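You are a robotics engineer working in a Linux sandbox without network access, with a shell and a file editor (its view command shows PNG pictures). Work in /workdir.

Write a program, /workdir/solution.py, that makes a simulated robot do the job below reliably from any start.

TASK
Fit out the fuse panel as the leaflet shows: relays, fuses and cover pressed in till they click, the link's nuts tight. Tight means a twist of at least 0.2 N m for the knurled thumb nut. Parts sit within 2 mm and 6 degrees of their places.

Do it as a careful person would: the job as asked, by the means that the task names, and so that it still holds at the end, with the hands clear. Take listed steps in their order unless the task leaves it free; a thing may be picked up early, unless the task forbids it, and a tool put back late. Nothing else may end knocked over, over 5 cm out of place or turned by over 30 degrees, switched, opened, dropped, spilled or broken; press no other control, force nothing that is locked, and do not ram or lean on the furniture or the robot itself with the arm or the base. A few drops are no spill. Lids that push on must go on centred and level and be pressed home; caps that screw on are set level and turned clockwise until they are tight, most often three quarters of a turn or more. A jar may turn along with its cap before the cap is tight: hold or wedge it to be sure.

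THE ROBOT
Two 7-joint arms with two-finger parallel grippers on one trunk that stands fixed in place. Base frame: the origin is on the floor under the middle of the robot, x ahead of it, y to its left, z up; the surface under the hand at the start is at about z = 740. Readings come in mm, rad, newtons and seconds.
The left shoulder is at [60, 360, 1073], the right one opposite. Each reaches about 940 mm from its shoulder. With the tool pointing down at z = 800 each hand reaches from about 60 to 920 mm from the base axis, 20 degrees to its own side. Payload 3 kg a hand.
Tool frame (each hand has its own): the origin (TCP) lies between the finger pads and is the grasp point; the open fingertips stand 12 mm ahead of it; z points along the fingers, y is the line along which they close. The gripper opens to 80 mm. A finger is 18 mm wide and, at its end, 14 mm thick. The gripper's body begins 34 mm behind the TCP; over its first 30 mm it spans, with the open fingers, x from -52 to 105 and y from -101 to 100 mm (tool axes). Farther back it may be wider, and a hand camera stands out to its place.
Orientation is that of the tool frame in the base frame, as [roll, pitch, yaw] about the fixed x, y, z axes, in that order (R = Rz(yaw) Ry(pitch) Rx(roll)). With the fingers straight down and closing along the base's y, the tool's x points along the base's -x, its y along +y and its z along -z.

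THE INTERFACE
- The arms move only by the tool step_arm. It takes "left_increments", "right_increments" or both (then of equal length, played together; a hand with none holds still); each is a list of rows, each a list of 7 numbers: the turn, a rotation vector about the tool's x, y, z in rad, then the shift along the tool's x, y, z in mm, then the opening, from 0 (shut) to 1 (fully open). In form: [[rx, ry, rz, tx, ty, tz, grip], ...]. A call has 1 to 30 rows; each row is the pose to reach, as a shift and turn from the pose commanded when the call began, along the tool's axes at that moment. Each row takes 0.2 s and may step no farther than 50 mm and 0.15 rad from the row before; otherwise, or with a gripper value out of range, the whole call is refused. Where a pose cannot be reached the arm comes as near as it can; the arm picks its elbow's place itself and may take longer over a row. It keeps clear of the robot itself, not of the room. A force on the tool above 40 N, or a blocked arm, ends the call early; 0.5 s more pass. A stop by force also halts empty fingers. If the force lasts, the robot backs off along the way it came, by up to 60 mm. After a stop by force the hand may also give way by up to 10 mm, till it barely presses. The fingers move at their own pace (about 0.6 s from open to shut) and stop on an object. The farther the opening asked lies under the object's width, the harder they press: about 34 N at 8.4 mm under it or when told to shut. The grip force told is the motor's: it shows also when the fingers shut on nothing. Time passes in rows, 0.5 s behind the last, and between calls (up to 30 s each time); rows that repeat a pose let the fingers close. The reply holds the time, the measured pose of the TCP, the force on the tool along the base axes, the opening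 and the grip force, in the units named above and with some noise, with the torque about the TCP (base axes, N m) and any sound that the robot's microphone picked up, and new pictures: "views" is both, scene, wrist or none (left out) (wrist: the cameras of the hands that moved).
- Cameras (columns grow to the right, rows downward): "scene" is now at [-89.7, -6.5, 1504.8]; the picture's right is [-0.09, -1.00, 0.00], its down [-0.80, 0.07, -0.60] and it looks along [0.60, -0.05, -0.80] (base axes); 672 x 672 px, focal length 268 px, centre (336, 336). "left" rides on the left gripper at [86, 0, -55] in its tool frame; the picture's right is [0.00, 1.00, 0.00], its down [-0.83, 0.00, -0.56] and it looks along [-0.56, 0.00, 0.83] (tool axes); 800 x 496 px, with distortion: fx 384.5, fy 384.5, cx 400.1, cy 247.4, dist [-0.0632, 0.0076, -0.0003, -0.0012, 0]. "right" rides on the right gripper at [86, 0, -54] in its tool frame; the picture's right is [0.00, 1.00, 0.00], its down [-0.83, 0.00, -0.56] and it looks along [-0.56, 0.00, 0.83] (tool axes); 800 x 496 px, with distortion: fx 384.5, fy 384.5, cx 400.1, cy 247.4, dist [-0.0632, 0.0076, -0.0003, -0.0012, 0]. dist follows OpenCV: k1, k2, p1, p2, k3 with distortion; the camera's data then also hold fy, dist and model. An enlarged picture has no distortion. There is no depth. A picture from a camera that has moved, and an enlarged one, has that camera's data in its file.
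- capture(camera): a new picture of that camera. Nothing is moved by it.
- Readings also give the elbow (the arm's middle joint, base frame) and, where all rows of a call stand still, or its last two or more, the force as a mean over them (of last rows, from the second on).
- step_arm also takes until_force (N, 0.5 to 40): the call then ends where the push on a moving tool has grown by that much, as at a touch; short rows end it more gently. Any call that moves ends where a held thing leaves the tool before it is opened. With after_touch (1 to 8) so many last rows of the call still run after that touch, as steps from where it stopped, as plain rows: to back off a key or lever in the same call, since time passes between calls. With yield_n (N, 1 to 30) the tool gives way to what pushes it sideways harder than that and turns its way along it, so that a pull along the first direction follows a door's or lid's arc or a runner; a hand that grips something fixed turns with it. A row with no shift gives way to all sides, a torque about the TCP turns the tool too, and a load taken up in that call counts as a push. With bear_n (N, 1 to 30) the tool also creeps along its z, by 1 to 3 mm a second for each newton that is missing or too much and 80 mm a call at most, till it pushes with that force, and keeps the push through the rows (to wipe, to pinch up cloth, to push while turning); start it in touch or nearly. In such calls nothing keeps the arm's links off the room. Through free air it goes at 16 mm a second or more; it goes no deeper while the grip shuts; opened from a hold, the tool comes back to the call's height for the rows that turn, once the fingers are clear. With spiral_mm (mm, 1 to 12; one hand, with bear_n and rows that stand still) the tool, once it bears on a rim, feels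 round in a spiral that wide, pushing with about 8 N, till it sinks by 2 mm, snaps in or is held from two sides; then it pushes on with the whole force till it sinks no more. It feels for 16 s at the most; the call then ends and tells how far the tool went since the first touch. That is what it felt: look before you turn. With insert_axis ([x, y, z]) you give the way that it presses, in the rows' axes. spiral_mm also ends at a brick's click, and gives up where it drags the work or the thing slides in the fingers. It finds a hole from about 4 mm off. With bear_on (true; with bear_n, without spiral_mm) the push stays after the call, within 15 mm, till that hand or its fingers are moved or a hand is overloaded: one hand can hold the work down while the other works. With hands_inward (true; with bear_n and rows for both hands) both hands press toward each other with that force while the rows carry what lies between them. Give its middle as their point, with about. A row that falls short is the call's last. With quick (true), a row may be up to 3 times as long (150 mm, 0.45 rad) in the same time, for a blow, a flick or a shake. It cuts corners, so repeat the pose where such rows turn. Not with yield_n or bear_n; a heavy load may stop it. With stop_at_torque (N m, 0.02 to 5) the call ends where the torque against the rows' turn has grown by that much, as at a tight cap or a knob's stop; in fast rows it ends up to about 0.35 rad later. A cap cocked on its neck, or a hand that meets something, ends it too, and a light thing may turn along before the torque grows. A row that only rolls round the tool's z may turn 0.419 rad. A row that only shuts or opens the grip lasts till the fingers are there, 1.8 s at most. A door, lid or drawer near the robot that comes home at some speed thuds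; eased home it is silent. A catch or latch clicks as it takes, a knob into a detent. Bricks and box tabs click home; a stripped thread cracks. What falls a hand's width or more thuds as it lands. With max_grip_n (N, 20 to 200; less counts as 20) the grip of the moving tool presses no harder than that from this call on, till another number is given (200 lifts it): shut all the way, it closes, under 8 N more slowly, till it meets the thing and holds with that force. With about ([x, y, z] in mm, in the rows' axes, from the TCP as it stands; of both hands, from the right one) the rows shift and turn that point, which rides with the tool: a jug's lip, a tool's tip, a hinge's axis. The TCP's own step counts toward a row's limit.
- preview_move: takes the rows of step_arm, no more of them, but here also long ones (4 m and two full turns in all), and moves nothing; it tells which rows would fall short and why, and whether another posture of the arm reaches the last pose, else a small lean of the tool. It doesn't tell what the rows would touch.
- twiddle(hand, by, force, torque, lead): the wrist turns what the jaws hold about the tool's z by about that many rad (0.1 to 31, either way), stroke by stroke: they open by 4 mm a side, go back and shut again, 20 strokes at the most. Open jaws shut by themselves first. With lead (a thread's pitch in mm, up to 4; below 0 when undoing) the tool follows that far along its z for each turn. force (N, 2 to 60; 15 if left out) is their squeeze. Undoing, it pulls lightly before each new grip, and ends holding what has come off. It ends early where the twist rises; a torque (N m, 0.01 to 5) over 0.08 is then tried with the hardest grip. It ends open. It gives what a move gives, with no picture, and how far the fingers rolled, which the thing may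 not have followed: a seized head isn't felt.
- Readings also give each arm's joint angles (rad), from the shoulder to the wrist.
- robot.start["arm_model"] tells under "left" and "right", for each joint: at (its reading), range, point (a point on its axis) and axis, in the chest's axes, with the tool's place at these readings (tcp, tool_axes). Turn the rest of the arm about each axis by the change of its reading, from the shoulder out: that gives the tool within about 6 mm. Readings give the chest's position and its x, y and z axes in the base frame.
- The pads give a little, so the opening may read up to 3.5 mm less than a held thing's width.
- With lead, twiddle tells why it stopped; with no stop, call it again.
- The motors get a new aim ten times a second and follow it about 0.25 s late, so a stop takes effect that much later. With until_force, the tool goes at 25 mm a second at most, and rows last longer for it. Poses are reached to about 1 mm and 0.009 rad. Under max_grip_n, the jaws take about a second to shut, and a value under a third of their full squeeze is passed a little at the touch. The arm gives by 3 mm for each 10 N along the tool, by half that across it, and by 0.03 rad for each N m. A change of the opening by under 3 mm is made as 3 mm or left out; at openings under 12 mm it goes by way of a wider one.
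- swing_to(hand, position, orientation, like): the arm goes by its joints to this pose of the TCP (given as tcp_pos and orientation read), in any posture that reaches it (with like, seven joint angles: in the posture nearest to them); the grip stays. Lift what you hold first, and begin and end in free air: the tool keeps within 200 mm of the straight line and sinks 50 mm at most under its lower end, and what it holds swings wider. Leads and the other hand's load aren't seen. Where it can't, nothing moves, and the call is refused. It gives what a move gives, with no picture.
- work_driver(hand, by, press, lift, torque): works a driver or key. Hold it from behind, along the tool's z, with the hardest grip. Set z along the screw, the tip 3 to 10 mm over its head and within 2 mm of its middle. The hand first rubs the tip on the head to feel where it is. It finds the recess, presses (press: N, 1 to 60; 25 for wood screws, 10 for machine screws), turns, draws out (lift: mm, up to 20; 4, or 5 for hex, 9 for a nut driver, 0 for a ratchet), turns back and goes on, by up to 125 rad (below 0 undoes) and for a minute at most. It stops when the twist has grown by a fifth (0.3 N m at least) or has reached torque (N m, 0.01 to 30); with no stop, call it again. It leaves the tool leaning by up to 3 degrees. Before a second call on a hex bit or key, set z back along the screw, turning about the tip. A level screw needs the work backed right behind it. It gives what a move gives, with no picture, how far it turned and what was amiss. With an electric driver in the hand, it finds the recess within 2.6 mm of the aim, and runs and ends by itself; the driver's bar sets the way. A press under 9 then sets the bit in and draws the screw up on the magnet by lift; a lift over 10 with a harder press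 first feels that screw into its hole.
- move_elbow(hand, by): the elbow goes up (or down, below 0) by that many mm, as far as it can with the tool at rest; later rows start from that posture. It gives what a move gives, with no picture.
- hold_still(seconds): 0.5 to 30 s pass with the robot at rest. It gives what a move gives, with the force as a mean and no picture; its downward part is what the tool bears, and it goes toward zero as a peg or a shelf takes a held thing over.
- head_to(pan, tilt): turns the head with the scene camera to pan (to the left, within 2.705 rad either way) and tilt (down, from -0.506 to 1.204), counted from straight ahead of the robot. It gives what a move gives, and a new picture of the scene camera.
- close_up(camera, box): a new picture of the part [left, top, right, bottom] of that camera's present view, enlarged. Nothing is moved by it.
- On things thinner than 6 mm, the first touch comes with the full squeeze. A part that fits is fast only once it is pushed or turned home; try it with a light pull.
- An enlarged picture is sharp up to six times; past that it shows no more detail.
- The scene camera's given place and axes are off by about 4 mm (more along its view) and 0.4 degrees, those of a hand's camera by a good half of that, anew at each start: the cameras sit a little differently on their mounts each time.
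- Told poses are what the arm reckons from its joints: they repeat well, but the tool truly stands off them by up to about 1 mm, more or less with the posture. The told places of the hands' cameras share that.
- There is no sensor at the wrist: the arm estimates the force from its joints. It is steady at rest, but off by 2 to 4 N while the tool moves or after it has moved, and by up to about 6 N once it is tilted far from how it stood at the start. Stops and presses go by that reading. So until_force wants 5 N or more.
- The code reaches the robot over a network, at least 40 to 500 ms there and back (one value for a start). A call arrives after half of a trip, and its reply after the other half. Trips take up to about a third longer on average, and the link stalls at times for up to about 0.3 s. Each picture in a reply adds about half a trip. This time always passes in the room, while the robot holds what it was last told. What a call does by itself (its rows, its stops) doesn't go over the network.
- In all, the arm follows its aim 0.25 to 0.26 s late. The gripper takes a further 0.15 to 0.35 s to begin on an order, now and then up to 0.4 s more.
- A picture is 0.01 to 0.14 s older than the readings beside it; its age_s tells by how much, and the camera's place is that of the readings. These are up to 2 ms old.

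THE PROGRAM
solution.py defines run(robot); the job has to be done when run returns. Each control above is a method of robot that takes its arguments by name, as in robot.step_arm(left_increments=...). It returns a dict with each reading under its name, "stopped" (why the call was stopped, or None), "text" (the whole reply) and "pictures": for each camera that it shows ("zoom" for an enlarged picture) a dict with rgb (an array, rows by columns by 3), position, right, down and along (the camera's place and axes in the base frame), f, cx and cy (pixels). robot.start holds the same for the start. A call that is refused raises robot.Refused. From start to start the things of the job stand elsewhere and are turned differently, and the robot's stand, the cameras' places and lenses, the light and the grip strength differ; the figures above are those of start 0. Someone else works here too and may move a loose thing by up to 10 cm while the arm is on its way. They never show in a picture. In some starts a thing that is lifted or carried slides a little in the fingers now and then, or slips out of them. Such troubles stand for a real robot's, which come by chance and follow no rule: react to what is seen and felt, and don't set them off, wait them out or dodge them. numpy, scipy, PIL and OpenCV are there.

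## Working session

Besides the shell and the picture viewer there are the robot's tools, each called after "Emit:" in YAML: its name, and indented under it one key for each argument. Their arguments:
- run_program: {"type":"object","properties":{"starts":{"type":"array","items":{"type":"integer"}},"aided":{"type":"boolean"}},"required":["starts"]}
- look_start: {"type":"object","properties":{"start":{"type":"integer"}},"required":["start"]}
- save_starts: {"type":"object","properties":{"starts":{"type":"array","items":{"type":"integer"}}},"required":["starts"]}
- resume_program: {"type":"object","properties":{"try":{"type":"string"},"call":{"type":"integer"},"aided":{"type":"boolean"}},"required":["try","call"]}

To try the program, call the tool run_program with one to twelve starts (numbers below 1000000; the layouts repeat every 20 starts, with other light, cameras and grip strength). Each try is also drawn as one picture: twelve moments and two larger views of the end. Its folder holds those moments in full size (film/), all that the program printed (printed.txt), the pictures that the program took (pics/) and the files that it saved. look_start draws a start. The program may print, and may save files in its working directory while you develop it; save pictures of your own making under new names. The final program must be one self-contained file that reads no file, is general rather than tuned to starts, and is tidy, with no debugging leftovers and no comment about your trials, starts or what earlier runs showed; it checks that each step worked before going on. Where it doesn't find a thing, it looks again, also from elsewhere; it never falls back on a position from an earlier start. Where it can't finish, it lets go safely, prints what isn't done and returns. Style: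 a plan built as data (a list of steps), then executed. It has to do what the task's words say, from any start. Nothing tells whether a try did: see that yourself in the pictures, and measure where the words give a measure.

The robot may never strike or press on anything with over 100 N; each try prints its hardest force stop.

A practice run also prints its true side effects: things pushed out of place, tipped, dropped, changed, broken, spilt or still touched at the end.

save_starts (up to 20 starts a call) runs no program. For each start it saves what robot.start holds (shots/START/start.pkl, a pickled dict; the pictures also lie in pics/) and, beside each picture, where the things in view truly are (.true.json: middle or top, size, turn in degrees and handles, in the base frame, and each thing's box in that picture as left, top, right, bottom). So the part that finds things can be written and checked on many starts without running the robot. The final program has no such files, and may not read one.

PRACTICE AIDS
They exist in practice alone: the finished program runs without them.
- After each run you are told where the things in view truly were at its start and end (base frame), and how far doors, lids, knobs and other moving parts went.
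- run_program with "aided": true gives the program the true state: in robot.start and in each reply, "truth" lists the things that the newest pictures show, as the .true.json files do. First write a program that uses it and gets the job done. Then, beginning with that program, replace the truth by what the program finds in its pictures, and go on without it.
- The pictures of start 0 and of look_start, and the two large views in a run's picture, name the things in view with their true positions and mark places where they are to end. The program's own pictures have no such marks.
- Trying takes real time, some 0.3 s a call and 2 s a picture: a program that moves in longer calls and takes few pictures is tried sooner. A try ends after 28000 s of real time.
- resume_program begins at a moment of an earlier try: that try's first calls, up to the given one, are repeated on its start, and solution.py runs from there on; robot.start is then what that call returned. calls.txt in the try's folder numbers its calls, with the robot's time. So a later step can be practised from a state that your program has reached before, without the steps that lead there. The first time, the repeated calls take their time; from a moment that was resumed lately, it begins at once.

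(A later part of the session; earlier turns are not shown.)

```bash
cd /workdir && ls -la . src runs && cat src/a_math.py
```

```text
.:
total 116
drwxr-xr-x  8 agent agent  4096 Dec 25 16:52 .
drwxr-xr-x 22 root  root   4096 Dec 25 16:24 ..
-rw-r--r--  1 agent agent  2128 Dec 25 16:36 base.py
-rw-r--r--  1 agent agent  2007 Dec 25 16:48 e1.py
-rw-r--r--  1 agent agent  1073 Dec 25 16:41 m1.pkl
-rw-r--r--  1 agent agent  1435 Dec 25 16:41 m1.py
-rw-r--r--  1 agent agent  1920 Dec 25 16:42 m2.pkl
-rw-r--r--  1 agent agent  2302 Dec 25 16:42 m2.py
-rw-r--r--  1 agent agent  2994 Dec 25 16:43 m3.pkl
-rw-r--r--  1 agent agent  2338 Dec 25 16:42 m3.py
-rw-r--r--  1 agent agent  5145 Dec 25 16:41 meas.py
drwxr-xr-x  2 agent agent  4096 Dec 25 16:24 pics
drwxr-xr-x  7 agent agent  4096 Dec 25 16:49 runs
-rw-r--r--  1 agent agent   935 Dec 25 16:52 sheet.py
drwxr-xr-x 22 agent agent  4096 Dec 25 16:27 shots
-rw-r--r--  1 agent agent 15328 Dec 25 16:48 solution.py
drwxr-xr-x  2 agent agent  4096 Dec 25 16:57 src
drwxr-xr-x  3 agent agent  4096 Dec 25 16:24 start0
-rw-r--r--  1 agent agent   667 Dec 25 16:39 t1.py
-rw-r--r--  1 agent agent  2129 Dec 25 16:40 t2.py
-rw-r--r--  1 agent agent   892 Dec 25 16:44 t3.py
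-rw-r--r--  1 agent agent  1127 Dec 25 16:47 t4.py
drwxr-xr-x  2 agent agent  4096 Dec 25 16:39 v
-rw-r--r--  1 agent agent  1730 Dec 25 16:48 xlib.py

runs:
total 28
drwxr-xr-x 7 agent agent 4096 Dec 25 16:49 .
drwxr-xr-x 8 agent agent 4096 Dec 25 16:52 ..
drwxr-xr-x 4 agent agent 4096 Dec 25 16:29 002_start0
drwxr-xr-x 4 agent agent 4096 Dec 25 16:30 003_start0
drwxr-xr-x 4 agent agent 4096 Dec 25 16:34 004_start0
drwxr-xr-x 4 agent agent 4096 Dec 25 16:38 005_start0
drwxr-xr-x 4 agent agent 4096 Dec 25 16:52 006_start0

src:
total 52
drwxr-xr-x 2 agent agent  4096 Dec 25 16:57 .
drwxr-xr-x 8 agent agent  4096 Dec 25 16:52 ..
-rw-r--r-- 1 agent agent  5899 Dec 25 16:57 a_math.py
-rw-r--r-- 1 agent agent  8548 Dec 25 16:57 b_shapes.py
-rw-r--r-- 1 agent agent 13759 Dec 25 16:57 c_vision.py
-rw-r--r-- 1 agent agent  5804 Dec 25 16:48 d_chain.py
"""Fit out the fuse panel: relays, fuses, battery link, thumb nuts and cover.

Lengths are in mm and angles in rad. Poses are 4x4 matrices, in the robot's base
frame unless a name says otherwise. A part's own frame is the one it has once fitted:
x away from the robot, y to the left, z up.
"""
import itertools
from collections import namedtuple

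import cv2
import numpy as np
from scipy.spatial.transform import Rotation

# ---------------------------------------------------------------- poses and boxes

X, Y, Z = np.eye(3)
PI = np.pi


def unit(v):
    return v / (np.linalg.norm(v, axis=-1, keepdims=True) + 1e-12)


def pose(rotation=np.eye(3), position=(0, 0, 0)):
    rotation, position = np.asarray(rotation, float), np.asarray(position, float)
    out = np.zeros(np.broadcast_shapes(rotation.shape[:-2], position.shape[:-1]) + (4, 4))
    out[..., :3, :3], out[..., :3, 3], out[..., 3, 3] = rotation, position, 1
    return out


def shift(x=0.0, y=0.0, z=0.0):
    return pose(position=(x, y, z))


def turn(vector):
    return pose(Rotation.from_rotvec(vector).as_matrix())


def inverse(p):
    back = np.swapaxes(p[..., :3, :3], -1, -2)
    return pose(back, -(back @ p[..., :3, 3:])[..., 0])


def apply(p, points):
    return np.asarray(points) @ np.swapaxes(p[..., :3, :3], -1, -2) + (
        p[:3, 3] if p.ndim == 2 else p[..., None, :3, 3])


def rotation_vector(p):
    return Rotation.from_matrix(p[..., :3, :3]).as_rotvec()


def nudge(six):
    """The pose of a shift (first three numbers) and a rotation vector (last three)."""
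    return pose(Rotation.from_rotvec(six[3:]).as_matrix(), six[:3])


def as_six(p):
    return np.r_[p[:3, 3], rotation_vector(p)]


def apart(a, b):
    """Distance and angle between two poses."""
    six = as_six(inverse(a) @ b)
    return np.linalg.norm(six[:3]), np.linalg.norm(six[3:])


def blend(a, b, share):
    return a @ nudge(share * as_six(inverse(a) @ b))


def heading(p):
    return np.arctan2(p[1, 0], p[0, 0])


def pointing_down(yaw=0.0, tilt=0.0):
    """Tool orientation: fingers down, turned by yaw, then tilted about the closing line."""
    return turn(yaw * Z) @ turn((PI + tilt) * Y)


class Boxes:
    """A set of oriented boxes."""

    def __init__(self, poses=(), halves=()):
        self.poses = np.reshape(poses, (-1, 4, 4))
        self.halves = np.reshape(halves, (-1, 3)).astype(float)

    @staticmethod
    def spanning(*spans):
        """Upright boxes, each given by its (low, high) in x, y and z."""
        spans = np.array(spans, float)
        return Boxes(pose(position=spans.mean(2)), np.ptp(spans, axis=2) / 2)

    def __add__(self, other):
        return Boxes(np.r_[self.poses, other.poses], np.r_[self.halves, other.halves])

    def __getitem__(self, which):
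        return Boxes(self.poses[which], self.halves[which])

    def __len__(self):
        return len(self.halves)

    def at(self, p):
        return Boxes(p @ self.poses, self.halves)

    def grown(self, by):
        return Boxes(self.poses, self.halves + by)

    def corners(self):
        signs = np.array(list(itertools.product((-1, 1), repeat=3)))
        return apply(self.poses, signs * self.halves[:, None]).reshape(-1, 3)

    def local(self, points):
        """Points (..., 3) in every box's frame: (..., boxes, 3)."""
        back = inverse(self.poses)
        flat = np.reshape(points, (-1, 3)) @ back[:, :3, :3].reshape(-1, 3).T + back[:, :3, 3].ravel()
        return flat.reshape(np.shape(points)[:-1] + (len(self), 3))

    def distance(self, points):
        """From each point to the nearest box; below zero inside one."""
        out = np.abs(self.local(points)) - self.halves
        signed = np.linalg.norm(np.maximum(out, 0), axis=-1) + np.minimum(out.max(-1), 0)
        return signed.min(-1, initial=1e3)

    def hide(self, points, eye):
        """Which points lie behind a box as seen from the eye."""
        return self.each_hides(points, eye).any(-1)

    def each_hides(self, points, eye, slack=0.4):
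        start = self.local(points)
        way = unit(self.local(eye) - start) + 1e-9
        halves = np.maximum(self.halves - slack, 0.05)
        a, b = (-halves - start) / way, (halves - start) / way
        enter, leave = np.minimum(a, b).max(-1), np.maximum(a, b).min(-1)
        reach = np.linalg.norm(eye - points, axis=-1)[..., None]
        return (leave > enter) & (leave > 2 * slack) & (enter < reach)

    def gaps(self, other, places=np.eye(4)[None], far=30.0):
        """Gap (separating axes, at most `far`) of each box to `other`, for each place of this set."""
        mine = (places[:, None] @ self.poses).reshape(-1, 4, 4)
        halves = np.tile(self.halves, (len(places), 1))
        out = np.full(len(mine), float(far))
        rough = np.linalg.norm(np.maximum(np.abs(other.local(mine[:, :3, 3])) - other.halves, 0), axis=-1)
        i, j = np.nonzero(rough < np.linalg.norm(halves, axis=1)[:, None] + far)
        rel = inverse(mine[i]) @ other.poses[j]
        r, t, a, b = rel[:, :3, :3], rel[:, :3, 3], halves[i], other.halves[j]
        size = np.abs(r)
        gap = np.maximum((np.abs(t) - a - np.einsum('nij,nj->ni', size, b)).max(1),
                         (np.abs(np.einsum('nij,ni->nj', r, t)) - b - np.einsum('nij,ni->nj', size, a)).max(1))
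        for k, m in itertools.product(range(3), repeat=2):
            k1, k2, m1, m2 = (k + 1) % 3, (k + 2) % 3, (m + 1) % 3, (m + 2) % 3
            length = np.hypot(r[:, k1, m], r[:, k2, m])
            across = (np.abs(t[:, k2] * r[:, k1, m] - t[:, k1] * r[:, k2, m])
                      - a[:, k1] * size[:, k2, m] - a[:, k2] * size[:, k1, m]
                      - b[:, m1] * size[:, k, m2] - b[:, m2] * size[:, k, m1])
            gap = np.where(length > 0.02, np.maximum(gap, across / np.maximum(length, 0.02)), gap)
        np.minimum.at(out, i, gap)
        return out.reshape(len(places), len(self))
```

```bash
cd /workdir && cat src/b_shapes.py src/c_vision.py
```

```text
# ---------------------------------------------------------------- what the things look like

class Shape:
    """A thing's solid boxes, and points along the edges by which it is recognised."""

    def __init__(self, spacing=2.0):
        self.spacing = spacing
        self.rows = []
        self.solid = Boxes()
        self.opaque = Boxes()

    def edge(self, points, tangents, first, second, radius=0.0, crease=1.0, tinted=True):
        """Edge points between two faces with these normals; a crease weighs less than an outline."""
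        for row in zip(*np.broadcast_arrays(points, tangents, first, second)):
            self.rows.append(np.r_[np.ravel(row), radius, crease, tinted])

    def line(self, a, b, first, second, margin=0.0, **look):
        a, b = np.array(a, float), np.array(b, float)
        length = np.linalg.norm(b - a)
        count = int(round((length - 2 * margin) / self.spacing))
        steps = margin + (np.arange(count) + 0.5) * (length - 2 * margin) / max(count, 1)
        self.edge(a + steps[:, None] * unit(b - a), unit(b - a), first, second, **look)

    def box(self, centre, half, radius=0.0, margin=0.5, along=(0, 1, 2), without=None, opaque=True, **look):
        """A box with rounded edges; the edges round the face that looks toward `without` are left out."""
        centre, half, axes = np.array(centre, float), np.array(half, float), np.eye(3)
        for k, a, b in itertools.product(along, (-1, 1), (-1, 1)):
            first, second = a * axes[(k + 1) % 3], b * axes[(k + 2) % 3]
            if without is None or (first + second) @ without < 0.5:
                middle = centre + (first + second) * (half - radius)
                self.line(middle - axes[k] * half, middle + axes[k] * half, first, second,
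                          margin + radius, radius=radius, **look)
        self.solid += Boxes(shift(*centre), half)
        if opaque:
            self.opaque += Boxes(shift(*centre), half - 0.3 * radius)
        return self

    def rectangle(self, centre, half_x, half_y, **look):
        """An outline on a level face."""
        corners = np.array(centre) + np.array([(-1, -1, 0), (1, -1, 0), (1, 1, 0), (-1, 1, 0)]) * (half_x, half_y, 0)
        for a, b in zip(corners, np.roll(corners, 1, axis=0)):
            self.line(a, b, Z, Z, 1.0, **look)

    def ring(self, centre, size, face=Z, flat=False, **look):
        angles = np.linspace(0, 2 * PI, max(12, int(2 * PI * size / self.spacing)), endpoint=False)
        out = np.c_[np.cos(angles), np.sin(angles), 0 * angles]
        self.edge(np.array(centre) + size * out, np.cross(Z, out), face, face if flat else out, **look)

    def cylinder(self, size, low, high, **look):
        step = PI / 12
        for angle in np.arange(24) * step:
            out, first, second = ([np.cos(a), np.sin(a), 0] for a in (angle, angle - step / 2, angle + step / 2))
            foot = size * np.array(out)
            self.line(foot + low * Z, foot + high * Z, first, second, 1.0, crease=0.0, **look)
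        bars = np.array([shift(z=(low + high) / 2) @ turn(k * PI / 6 * Z) for k in range(6)])
        self.solid += Boxes(bars, [(size, size * 0.27, (high - low) / 2)] * 6)
        self.opaque += Boxes(bars, [(size * 0.96, size * 0.26, (high - low) / 2)] * 6)

    def done(self):
        rows = np.array(self.rows)
        self.points, self.tangents, self.first, self.second = (rows[:, k:k + 3] for k in (0, 3, 6, 9))
        self.radius, self.crease, self.tinted = rows[:, 12], rows[:, 13], rows[:, 14] > 0
        self.size = np.linalg.norm(self.solid.corners(), axis=1).max(initial=0)
        return self


def plug_shape(half, radius, pin_half, pin_places):
    """A fuse or relay: origin in the middle of the body, blades pointing down."""
    shape = Shape().box((0, 0, 0), half, radius, crease=0.5)
    length = 2 * pin_half[2]
    for x, y in pin_places:
        top = np.array([x, y, -half[2]])
        for side in (-1, 1):
            rim = top + side * pin_half[0] * X
            for face in (Y, -Y):
                shape.line(rim + pin_half[1] * face, rim + pin_half[1] * face - (length - 1.5) * Z,
                           side * X, face, 0.5, crease=0.0, tinted=False)
        for face in (Y, -Y):
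            tip = top - length * Z
            shape.line(tip - (pin_half[0] - 1.5) * X, tip + (pin_half[0] - 1.5) * X, -Z, face,
                       crease=0.0, tinted=False)
        pin = Boxes(shift(*(top - length / 2 * Z)), pin_half)
        shape.solid += pin
        shape.opaque += pin
    return shape.done()


def link_shape():
    shape = Shape(2.5).box((0, 0, -6.5), (39.8, 9, 1.5), margin=4.0, along=(0, 1), crease=0.5, tinted=False)
    shape.spacing = 1.5
    shape.box((0, 0, 0), (6.9, 9.45, 5), 1.2, crease=0.3)
    for x in (-30, 30):
        shape.ring((x, 0, -5), 3.35, flat=True, tinted=False)
    return shape.done()


def nut_shape():
    """Origin in the middle of the knob; the brass shank points down."""
    shape = Shape()
    shape.cylinder(12.8, -5, 5)
    shape.ring((0, 0, 4.4), 12.1, radius=0.6, crease=0.5)
    shape.ring((0, 0, -4.4), 12.1, -Z, radius=0.6, crease=0.5)
    shape.cylinder(7, -17, -5, tinted=False)
    shape.ring((0, 0, -17), 7, -Z, crease=0.5, tinted=False)
    shape.ring((0, 0, -17), 3, -Z, flat=True, tinted=False)
    return shape.done()


def cover_shape():
    return Shape(4.0).box((0, 0, 0), (22.2, 75, 14.6), margin=2.0, opaque=False, crease=0.6).done()


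RELAY_PLACES = [(48, y) for y in (84, 36, -12)]
FUSE_PLACES = [(-28, y) for y in (96, 72, 48, 24, 0, -24)]
STUD_PLACES = [(30, -88), (-30, -88)]


def panel_shape():
    """Origin on the bench under the middle of the plate."""
    shape = Shape(4.0).box((0, 0, 4), (67.8, 124.8, 4), 0.8, 3.0, along=(0, 1), without=-Z, crease=0.0)
    for x, y in RELAY_PLACES:
        shape.box((x, y, 16.5), (15.3, 17.3, 8.5), margin=1.0, crease=0.5)
    shape.box((-28, 36, 13.3), (23, 76, 5.3), margin=1.0, crease=0.3)
    shape.box((-28, 36, 22.9), (19.15, 71.8, 4.3), margin=1.0, without=-Z, crease=0.3)
    for x, y in FUSE_PLACES:
        shape.rectangle((x, y, 27.2), 16.1, 5.95, crease=0.3)
    shape.box((0, -88, 13.9), (45.9, 14.8, 5.9), margin=5.0, along=(0, 1), crease=0.0)
    for x, y in STUD_PLACES:
        shape.ring((x, y, 20.8), 7.95, flat=True, crease=0.5)
        shape.solid += Boxes(shift(x, y, 26), (3, 3, 6))
    return shape.done()


FUSE_HOLDERS = [(x, y) for x in (-60, 10) for y in (-50, 0, 50)]
RELAY_HOLDERS = [(78, y) for y in (-60, 0, 60)]


def board_shape(half_y, holders=()):
    shape = Shape(6.0).box((0, 0, 3), (110, half_y, 3), margin=3.0, along=(0, 1), opaque=False, crease=0.0)
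    shape.spacing = 5.0
    for (x, y), half in holders:
        shape.box((x, y, 12.8), half + (6.8,), crease=0.5, tinted=False)
    return shape.done()


def leaflet_shape():
    """Origin under the middle of the sheet's lower edge; the sheet leans back on its stand."""
    shape = Shape(8.0)
    lean = turn(0.47 * Y)
    up, face = lean[:3, 2], -lean[:3, 0]
    shape.line(-210 * Y + 2 * Z, 210 * Y + 2 * Z, face, -up, crease=0.5)
    for side in (Y, -Y):
        shape.line(210 * side, 210 * side + 290 * up, face, side)
    shape.solid = shape.opaque = Boxes(lean @ shift(4, 0, 149), (5, 210, 149)) + Boxes(shift(100, 0, 4), (97, 210, 4))
    return shape.done()


def finger_marks(opening):
    """The sharp edges of the two pads on the side that the hand's camera sees, in the tool frame."""
    shape = Shape(1.0)
    for side in (1, -1):
        y = side * opening / 2
        shape.line((8.7, y + side * 2.5, 12), (8.7, y + side * 9, 12), X, Z)
        shape.line((8.7, y + side * 9.5, -4), (8.7, y + side * 8.3, 10), X, X)
    return shape.done()


FUSE = plug_shape((14.55, 4.45, 10.8), 0.6, (4.05, 0.4, 6.35), [(-8.15, 0), (8.15, 0)])
RELAY = plug_shape((12, 14, 13.5), 0.8, (3.1, 0.55, 5.5), list(itertools.product((-6, 6), (-7.5, 7.5))))
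LINK, NUT, COVER, PANEL, LEAFLET = link_shape(), nut_shape(), cover_shape(), panel_shape(), leaflet_shape()
RACK = board_shape(85, [(p, (17, 7)) for p in FUSE_HOLDERS] + [(p, (14, 16)) for p in RELAY_HOLDERS])
BOARD = board_shape(90)
BENCH_HEIGHT = 740.0

# The workplace round the panel, in the panel's frame: bench, side wall, back wall and the things left of the rack.
BENCH = Boxes.spanning([(-240, 560), (-445, 1400), (-60, 0)])
ROOM = Boxes.spanning([(-1500, 700), (-645, -445), (-700, 1500)], [(560, 760), (-645, 1500), (-700, 1500)],
                      [(20, 500), (440, 1400), (0, 110)])
WORK_AREA = ((-235, 300), (-440, 470))


# ---------------------------------------------------------------- pictures and model fitting

class Lens:
    """What has been learnt about one camera: its true seat on the mount and its colour cast."""

    def __init__(self):
        self.error = np.eye(4)
        self.balance = np.ones(3, np.float32)


def told_pose(data):
    u, _, v = np.linalg.svd(np.c_[data['right'], data['down'], data['along']])
    return pose(u @ v, data['position'])


def project(camera, f, centre, points):
    """Pixels and depths of points for a pinhole camera with this pose."""
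    local = (points - camera[:3, 3]) @ camera[:3, :3]
    depth = np.maximum(local[..., 2], 1e-3)
    return centre + f * local[..., :2] / depth[..., None], depth


def ramp(value, low, high):
    return np.clip((value - low) / (high - low), 0, 1)


class Picture:
    """An undistorted picture, its camera, and the parts of the robot that stood in its view."""

    def __init__(self, data, lens, robot_boxes, tool=None):
        self.rgb, self.lens, self.robot_boxes, self.tool = data['rgb'], lens, robot_boxes, tool
        self.told = told_pose(data)
        self.f, self.centre = data['f'], np.array([data['cx'], data['cy']])
        self.size = np.array(self.rgb.shape[1::-1])
        self.cache = {}

    @property
    def pose(self):
        return self.told @ self.lens.error

    def project(self, points):
        return project(self.pose, self.f, self.centre, points)

    def inside(self, pixels, border=0.0):
        return ((pixels > border) & (pixels < self.size - 1 - border)).all(-1)

    def shows(self, point, border=10.0):
        return self.inside(self.project(point)[0], border)

    def cached(self, key, make):
        if key not in self.cache:
            self.cache[key] = make()
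        return self.cache[key]

    def tone(self, blur):
        """Colours with the dark ones spread out, smoothed by `blur` pixels."""
        curve = (np.arange(256, dtype=np.float32) / 255) ** 0.6
        return self.cached(('tone', blur), lambda: cv2.GaussianBlur(curve[self.rgb], (0, 0), blur))

    def grain(self, blur):
        tone = self.tone(blur)
        return self.cached(('grain', blur),
                           lambda: np.median(np.linalg.norm(tone[::4, 2::4] - tone[::4, :-2:4], axis=2)))

    def colours(self):
        """Hue in degrees, saturation, and brightness against that of the surroundings."""
        rgb = cv2.GaussianBlur(self.rgb.astype(np.float32) / 255, (0, 0), 1.0) * self.lens.balance
        hue, saturation, value = cv2.split(cv2.cvtColor(rgb, cv2.COLOR_RGB2HSV))
        small = cv2.resize(value, None, fx=0.125, fy=0.125, interpolation=cv2.INTER_AREA)
        bright = np.maximum(small, np.percentile(small, 45))
        around = cv2.resize(cv2.GaussianBlur(bright, (0, 0), 14), tuple(self.size))
        return hue, saturation, value / around

    def likeness(self, colour):
        """For each pixel, from 0 to 1, how much it looks like this colour."""
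        def make():
            hue, saturation, value = self.cached('colours', self.colours)
            centre, width, saturations, values = COLOURS[colour]
            off = np.abs((hue - centre + 180) % 360 - 180)
            out = ramp(off, width + 5, width)
            for x, (a, b, c, d) in ((saturation, saturations), (value, values)):
                out = out * np.minimum(ramp(x, a, b), ramp(x, d, c))
            return out.astype(np.float32)
        return self.cached(colour, make)


# Hue and its half width; then where saturation and brightness begin to fit, fit, cease to fit and no longer do.
ANY = (-2, -1, 8, 9)
COLOURS = {
    'green': (130, 35, (0.18, 0.35, 8, 9), (0.1, 0.2, 8, 9)),
    'yellow': (50, 7, (0.4, 0.65, 8, 9), (0.2, 0.4, 8, 9)),
    'orange': (22, 7, (0.5, 0.7, 8, 9), (0.2, 0.4, 8, 9)),
    'red': (357, 11, (0.3, 0.5, 8, 9), (0.1, 0.25, 8, 9)),
    'blue': (218, 18, (0.25, 0.42, 8, 9), (0.05, 0.15, 8, 9)),
    'black': (0, 180, (-2, -1, 0.4, 0.6), (-2, -1, 0.3, 0.5)),
    'grey': (0, 180, (-2, -1, 0.14, 0.28), (0.15, 0.28, 0.8, 0.98)),
    'smoke': (36, 16, (0.08, 0.15, 0.42, 0.52), (0.4, 0.55, 1.05, 1.25)),
    'wood': (36, 10, (0.22, 0.35, 0.7, 0.8), (0.3, 0.5, 8, 9)),
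}


def sample(image, pixels):
    """Bilinear values of an image at pixels (..., 2)."""
    flat = pixels.reshape(-1, 2).astype(np.float32)
    padded = np.zeros((len(flat) // 1024 * 1024 + 1024, 2), np.float32)
    padded[:len(flat)] = flat
    out = cv2.remap(image, padded.reshape(-1, 1024, 2), None, cv2.INTER_LINEAR, borderMode=cv2.BORDER_REPLICATE)
    return out.reshape((-1,) + image.shape[2:])[:len(flat)].reshape(pixels.shape[:-1] + image.shape[2:])


Outline = namedtuple('Outline', 'which points pixels normals depth weight rim tinted')


def outline(shape, poses, picture, screens):
    """The edge points of a shape, at each of several poses, that the picture should show."""
    eye = picture.pose[:3, 3]
    eyes = apply(inverse(poses), eye[None])[:, 0]
    sight = unit(eyes[:, None] - shape.points)
    a, b = (sight * shape.first).sum(-1), (sight * shape.second).sum(-1)
    rim = (a > 0) != (b > 0)
    weight = np.where(rim, 1.0, shape.crease * (np.minimum(a, b) > 0.12))
    weight = weight * np.sqrt(1 - np.minimum((sight * shape.tangents).sum(-1) ** 2, 1))
    which, k = np.nonzero(weight > 0.15)
    rim, weight = rim[which, k], weight[which, k]
    corner = shape.first[k] + shape.second[k]
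    out = unit(np.cross(shape.tangents[k], sight[which, k]))
    out *= np.where((out * corner).sum(1) < 0, -1, 1)[:, None]
    local = shape.points[k] + shape.radius[k, None] * np.where(rim[:, None], out, unit(corner))
    points = np.einsum('nij,nj->ni', poses[which, :3, :3], local) + poses[which, :3, 3]
    pixels, depth = picture.project(points)
    keep = picture.inside(pixels, 5)
    keep[keep] = ~shape.opaque.hide(local[keep], eyes[which[keep]])
    screens = screens + picture.robot_boxes
    near = screens.grown(shape.size + 1).each_hides(poses[:, :3, 3], eye).any(0)
    keep[keep] = ~screens[near].hide(points[keep], eye)
    along = np.einsum('nij,nj->ni', poses[which, :3, :3], shape.tangents[k])
    outward = np.einsum('nij,nj->ni', poses[which, :3, :3], out)
    normals = unit(picture.project(points + 0.1 * along)[0] - pixels)[:, ::-1] * (1, -1)
    normals *= np.where(((picture.project(points + 0.1 * outward)[0] - pixels) * normals).sum(1) < 0, -1, 1)[:, None]
    return Outline(*(x[keep] for x in (which, points, pixels, normals, depth, weight, rim, shape.tinted[k])))


def nearest_edges(picture, line, offsets, window, colour):
    """Search across each outline point for the picture's edge: how far off (pixels) and how clear it is."""
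    reach = max(2.0, window * picture.f / np.median(line.depth))
    step = max(0.5, reach / 8)
    blur = 0.8 if step < 1.2 else 1.5 if step < 2.5 else 3.0
    span = max(1, int(round(0.9 / step)))
    count = int(np.ceil(reach / step)) + span + 1
    steps = np.arange(-count, count + 1) * step
    across = (line.pixels + offsets)[:, None] + line.normals[:, None] * steps[:, None]
    along = line.normals[:, None, ::-1] * (1, -1) * 2.2 * blur
    profile = sum(sample(picture.tone(blur), across + k * along) for k in (-1, 0, 1)) / 3
    slope = np.linalg.norm(profile[:, 2 * span:] - profile[:, :-2 * span], axis=2)
    steps = steps[span + 1:-span - 1]
    before, middle, after = slope[:, :-2], slope[:, 1:-1], slope[:, 2:]
    floor = 0.008 + 1.5 * picture.grain(blur)
    clear = middle ** 2 / (middle ** 2 + floor ** 2) * (middle > before) * (middle >= after)
    if colour is not None:
        like = picture.likeness(colour)
        depth = line.normals[:, None] * (2.5 + 1.2 * step)
        centres = across[:, span + 1:-span - 1]
        within, beyond = sample(like, centres - depth), sample(like, centres + depth)
        fits = np.where(line.rim[:, None], within * (1 - 0.6 * beyond), np.maximum(within, beyond))
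        clear = clear * np.where(line.tinted[:, None], 0.45 + 0.55 * fits, 1 - 0.5 * np.minimum(within, beyond))
    best = (clear * middle ** 0.3 * np.exp(-0.5 * (steps / (0.6 * reach)) ** 2)).argmax(1)
    a, b, c, clear = (x[np.arange(len(best)), best] for x in (before, middle, after, clear))
    return steps[best] + step * np.clip(0.5 * (a - c) / np.minimum(a - 2 * b + c, -1e-9), -1, 1), clear, reach


def edge_rates(picture, line, origins):
    """How many pixels each outline point moves across its edge for a shift of it, and for a turn about an origin."""
    slant = (line.pixels - picture.centre) / picture.f
    rates = np.c_[line.normals, -(line.normals * slant).sum(1)] * (picture.f / line.depth)[:, None]
    rates = rates @ picture.pose[:3, :3].T
    return np.c_[rates, np.cross(line.points - origins, rates)]


Fit = namedtuple('Fit', 'pose support evidence')
FREE = (30, 30, 30, 1, 1, 1)
FLAT = (30, 30, 0.02, 1e-4, 1e-4, 1)
COARSE, FINE = (4, 4, 3, 2, 1.5, 1, 0.7, 0.5), (1.5, 1, 0.7, 0.5, 0.35)


def fit(shape, guesses, pictures, screens=Boxes(), colour=None, windows=COARSE, freedom=FREE, axes=np.eye(3),
        slop=0.5):
    """Pull each guessed pose onto the pictures' edges; returns the fits, the best first.

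    `freedom` is how far a pose may stray along and about `axes`. Every picture but the
    last may sit `slop` mm off, since the arm's idea of its pose changes with its posture.
    A fit's support is the share of its edges that were found, its evidence their net amount.
    """
    poses = np.reshape(guesses, (-1, 4, 4)).copy()
    n, size = len(poses), 6 + 2 * len(pictures)
    state = np.zeros((n, size))
    spread = np.r_[freedom, [slop] * (size - 8), [min(slop, 0.1)] * 2]
    for window in tuple(windows) + (None,):
        normal, pull = np.tile(np.diag(spread ** -2.0), (n, 1, 1)), -state / spread ** 2
        found, total = np.zeros(n), np.zeros(n)
        for index, picture in enumerate(pictures):
            line = outline(shape, poses, picture, screens)
            if not len(line.which):
                continue
            scale = picture.f / np.median(line.depth)
            columns = np.r_[:6, 6 + 2 * index, 7 + 2 * index]
            off, clear, reach = nearest_edges(picture, line, state[line.which][:, columns[6:]] * scale,
                                              window or 0.5, colour)
            tolerance = max(0.9, 0.3 * scale)
            found += np.bincount(line.which, line.weight * clear * np.exp(-0.5 * (off / tolerance) ** 2), n)
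            total += np.bincount(line.which, line.weight, n)
            rates = edge_rates(picture, line, poses[line.which, :3, 3])
            rates = np.c_[rates[:, :3] @ axes, rates[:, 3:] @ axes, line.normals * scale]
            weight = line.weight * clear / (1 + (off / (0.35 * reach)) ** 2) / (0.5 + 0.2 * reach) ** 2
            bounds = np.searchsorted(line.which, np.arange(n + 1))
            for k in range(n):
                rows = slice(bounds[k], bounds[k + 1])
                weighted = rates[rows].T * weight[rows]
                normal[k][np.ix_(columns, columns)] += weighted @ rates[rows]
                pull[k, columns] += weighted @ off[rows]
        if window is not None:
            damping = np.diag(np.r_[[1 / window ** 2] * 3, [(shape.size / 2 / window) ** 2] * 3, np.zeros(size - 6)])
            change = np.linalg.solve(normal + 0.5 * damping, pull[..., None])[..., 0]
            state += change
            poses[:, :3, 3] += change[:, :3] @ axes.T
            poses[:, :3, :3] = Rotation.from_rotvec(change[:, 3:6] @ axes.T).as_matrix() @ poses[:, :3, :3]
    fits = [Fit(p, f / (t + 5), f - 0.35 * t) for p, f, t in zip(poses, found, total)]
    return sorted(fits, key=lambda one: -one.evidence)


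def calibrate(panel, panel_pictures, finger_pictures):
    """Find the panel's pose and the cameras' true seats together, from the panel's and the fingers' edges."""
    lenses = [picture.lens for picture in finger_pictures]
    size = 6 + 6 * len(lenses)
    spread = np.r_[30, 30, 0.5, 1e-3, 1e-3, 1, np.tile([2, 2, 2, 0.004, 0.004, 0.004], len(lenses))]
    state = np.r_[np.zeros(6), np.ravel([as_six(lens.error) for lens in lenses])]
    marks = finger_marks(80.0)
    for window in (5, 4, 3, 2, 1.5, 1, 0.7, 0.5):
        normal, pull = np.diag(spread ** -2.0), -state / spread ** 2
        for picture in panel_pictures + finger_pictures:
            own = picture in finger_pictures
            line = outline(marks if own else PANEL, (picture.tool if own else panel)[None], picture, Boxes())
            if not len(line.which):
                continue
            off, clear, reach = nearest_edges(picture, line, 0, window, None)
            camera = picture.pose
            rates = np.zeros((len(off), size + 3))
            seen_from = edge_rates(picture, line, camera[:3, 3])
            first = 6 + 6 * lenses.index(picture.lens)
            rates[:, first:first + 6] = -seen_from @ np.kron(np.eye(2), camera[:3, :3])
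            rates[:, :6] = 0 if own else edge_rates(picture, line, panel[:3, 3])
            rates[:, size:] = seen_from[:, :3]
            weighted = rates.T * line.weight * clear / (1 + (off / (0.35 * reach)) ** 2) / (0.5 + 0.2 * reach) ** 2
            square, push = weighted @ rates, weighted @ off
            slop = np.linalg.inv(square[size:, size:] + np.eye(3) / (0.15 if own else 0.5) ** 2)
            normal += square[:size, :size] - square[:size, size:] @ slop @ square[size:, :size]
            pull += push[:size] - square[:size, size:] @ slop @ push[size:]
        change = np.linalg.solve(normal, pull)
        state += change
        panel = shift(*(panel[:3, 3] + change[:3])) @ turn(change[3:6]) @ pose(panel[:3, :3])
        for k, lens in enumerate(lenses):
            lens.error = nudge(state[6 + 6 * k:12 + 6 * k])
    return panel
```

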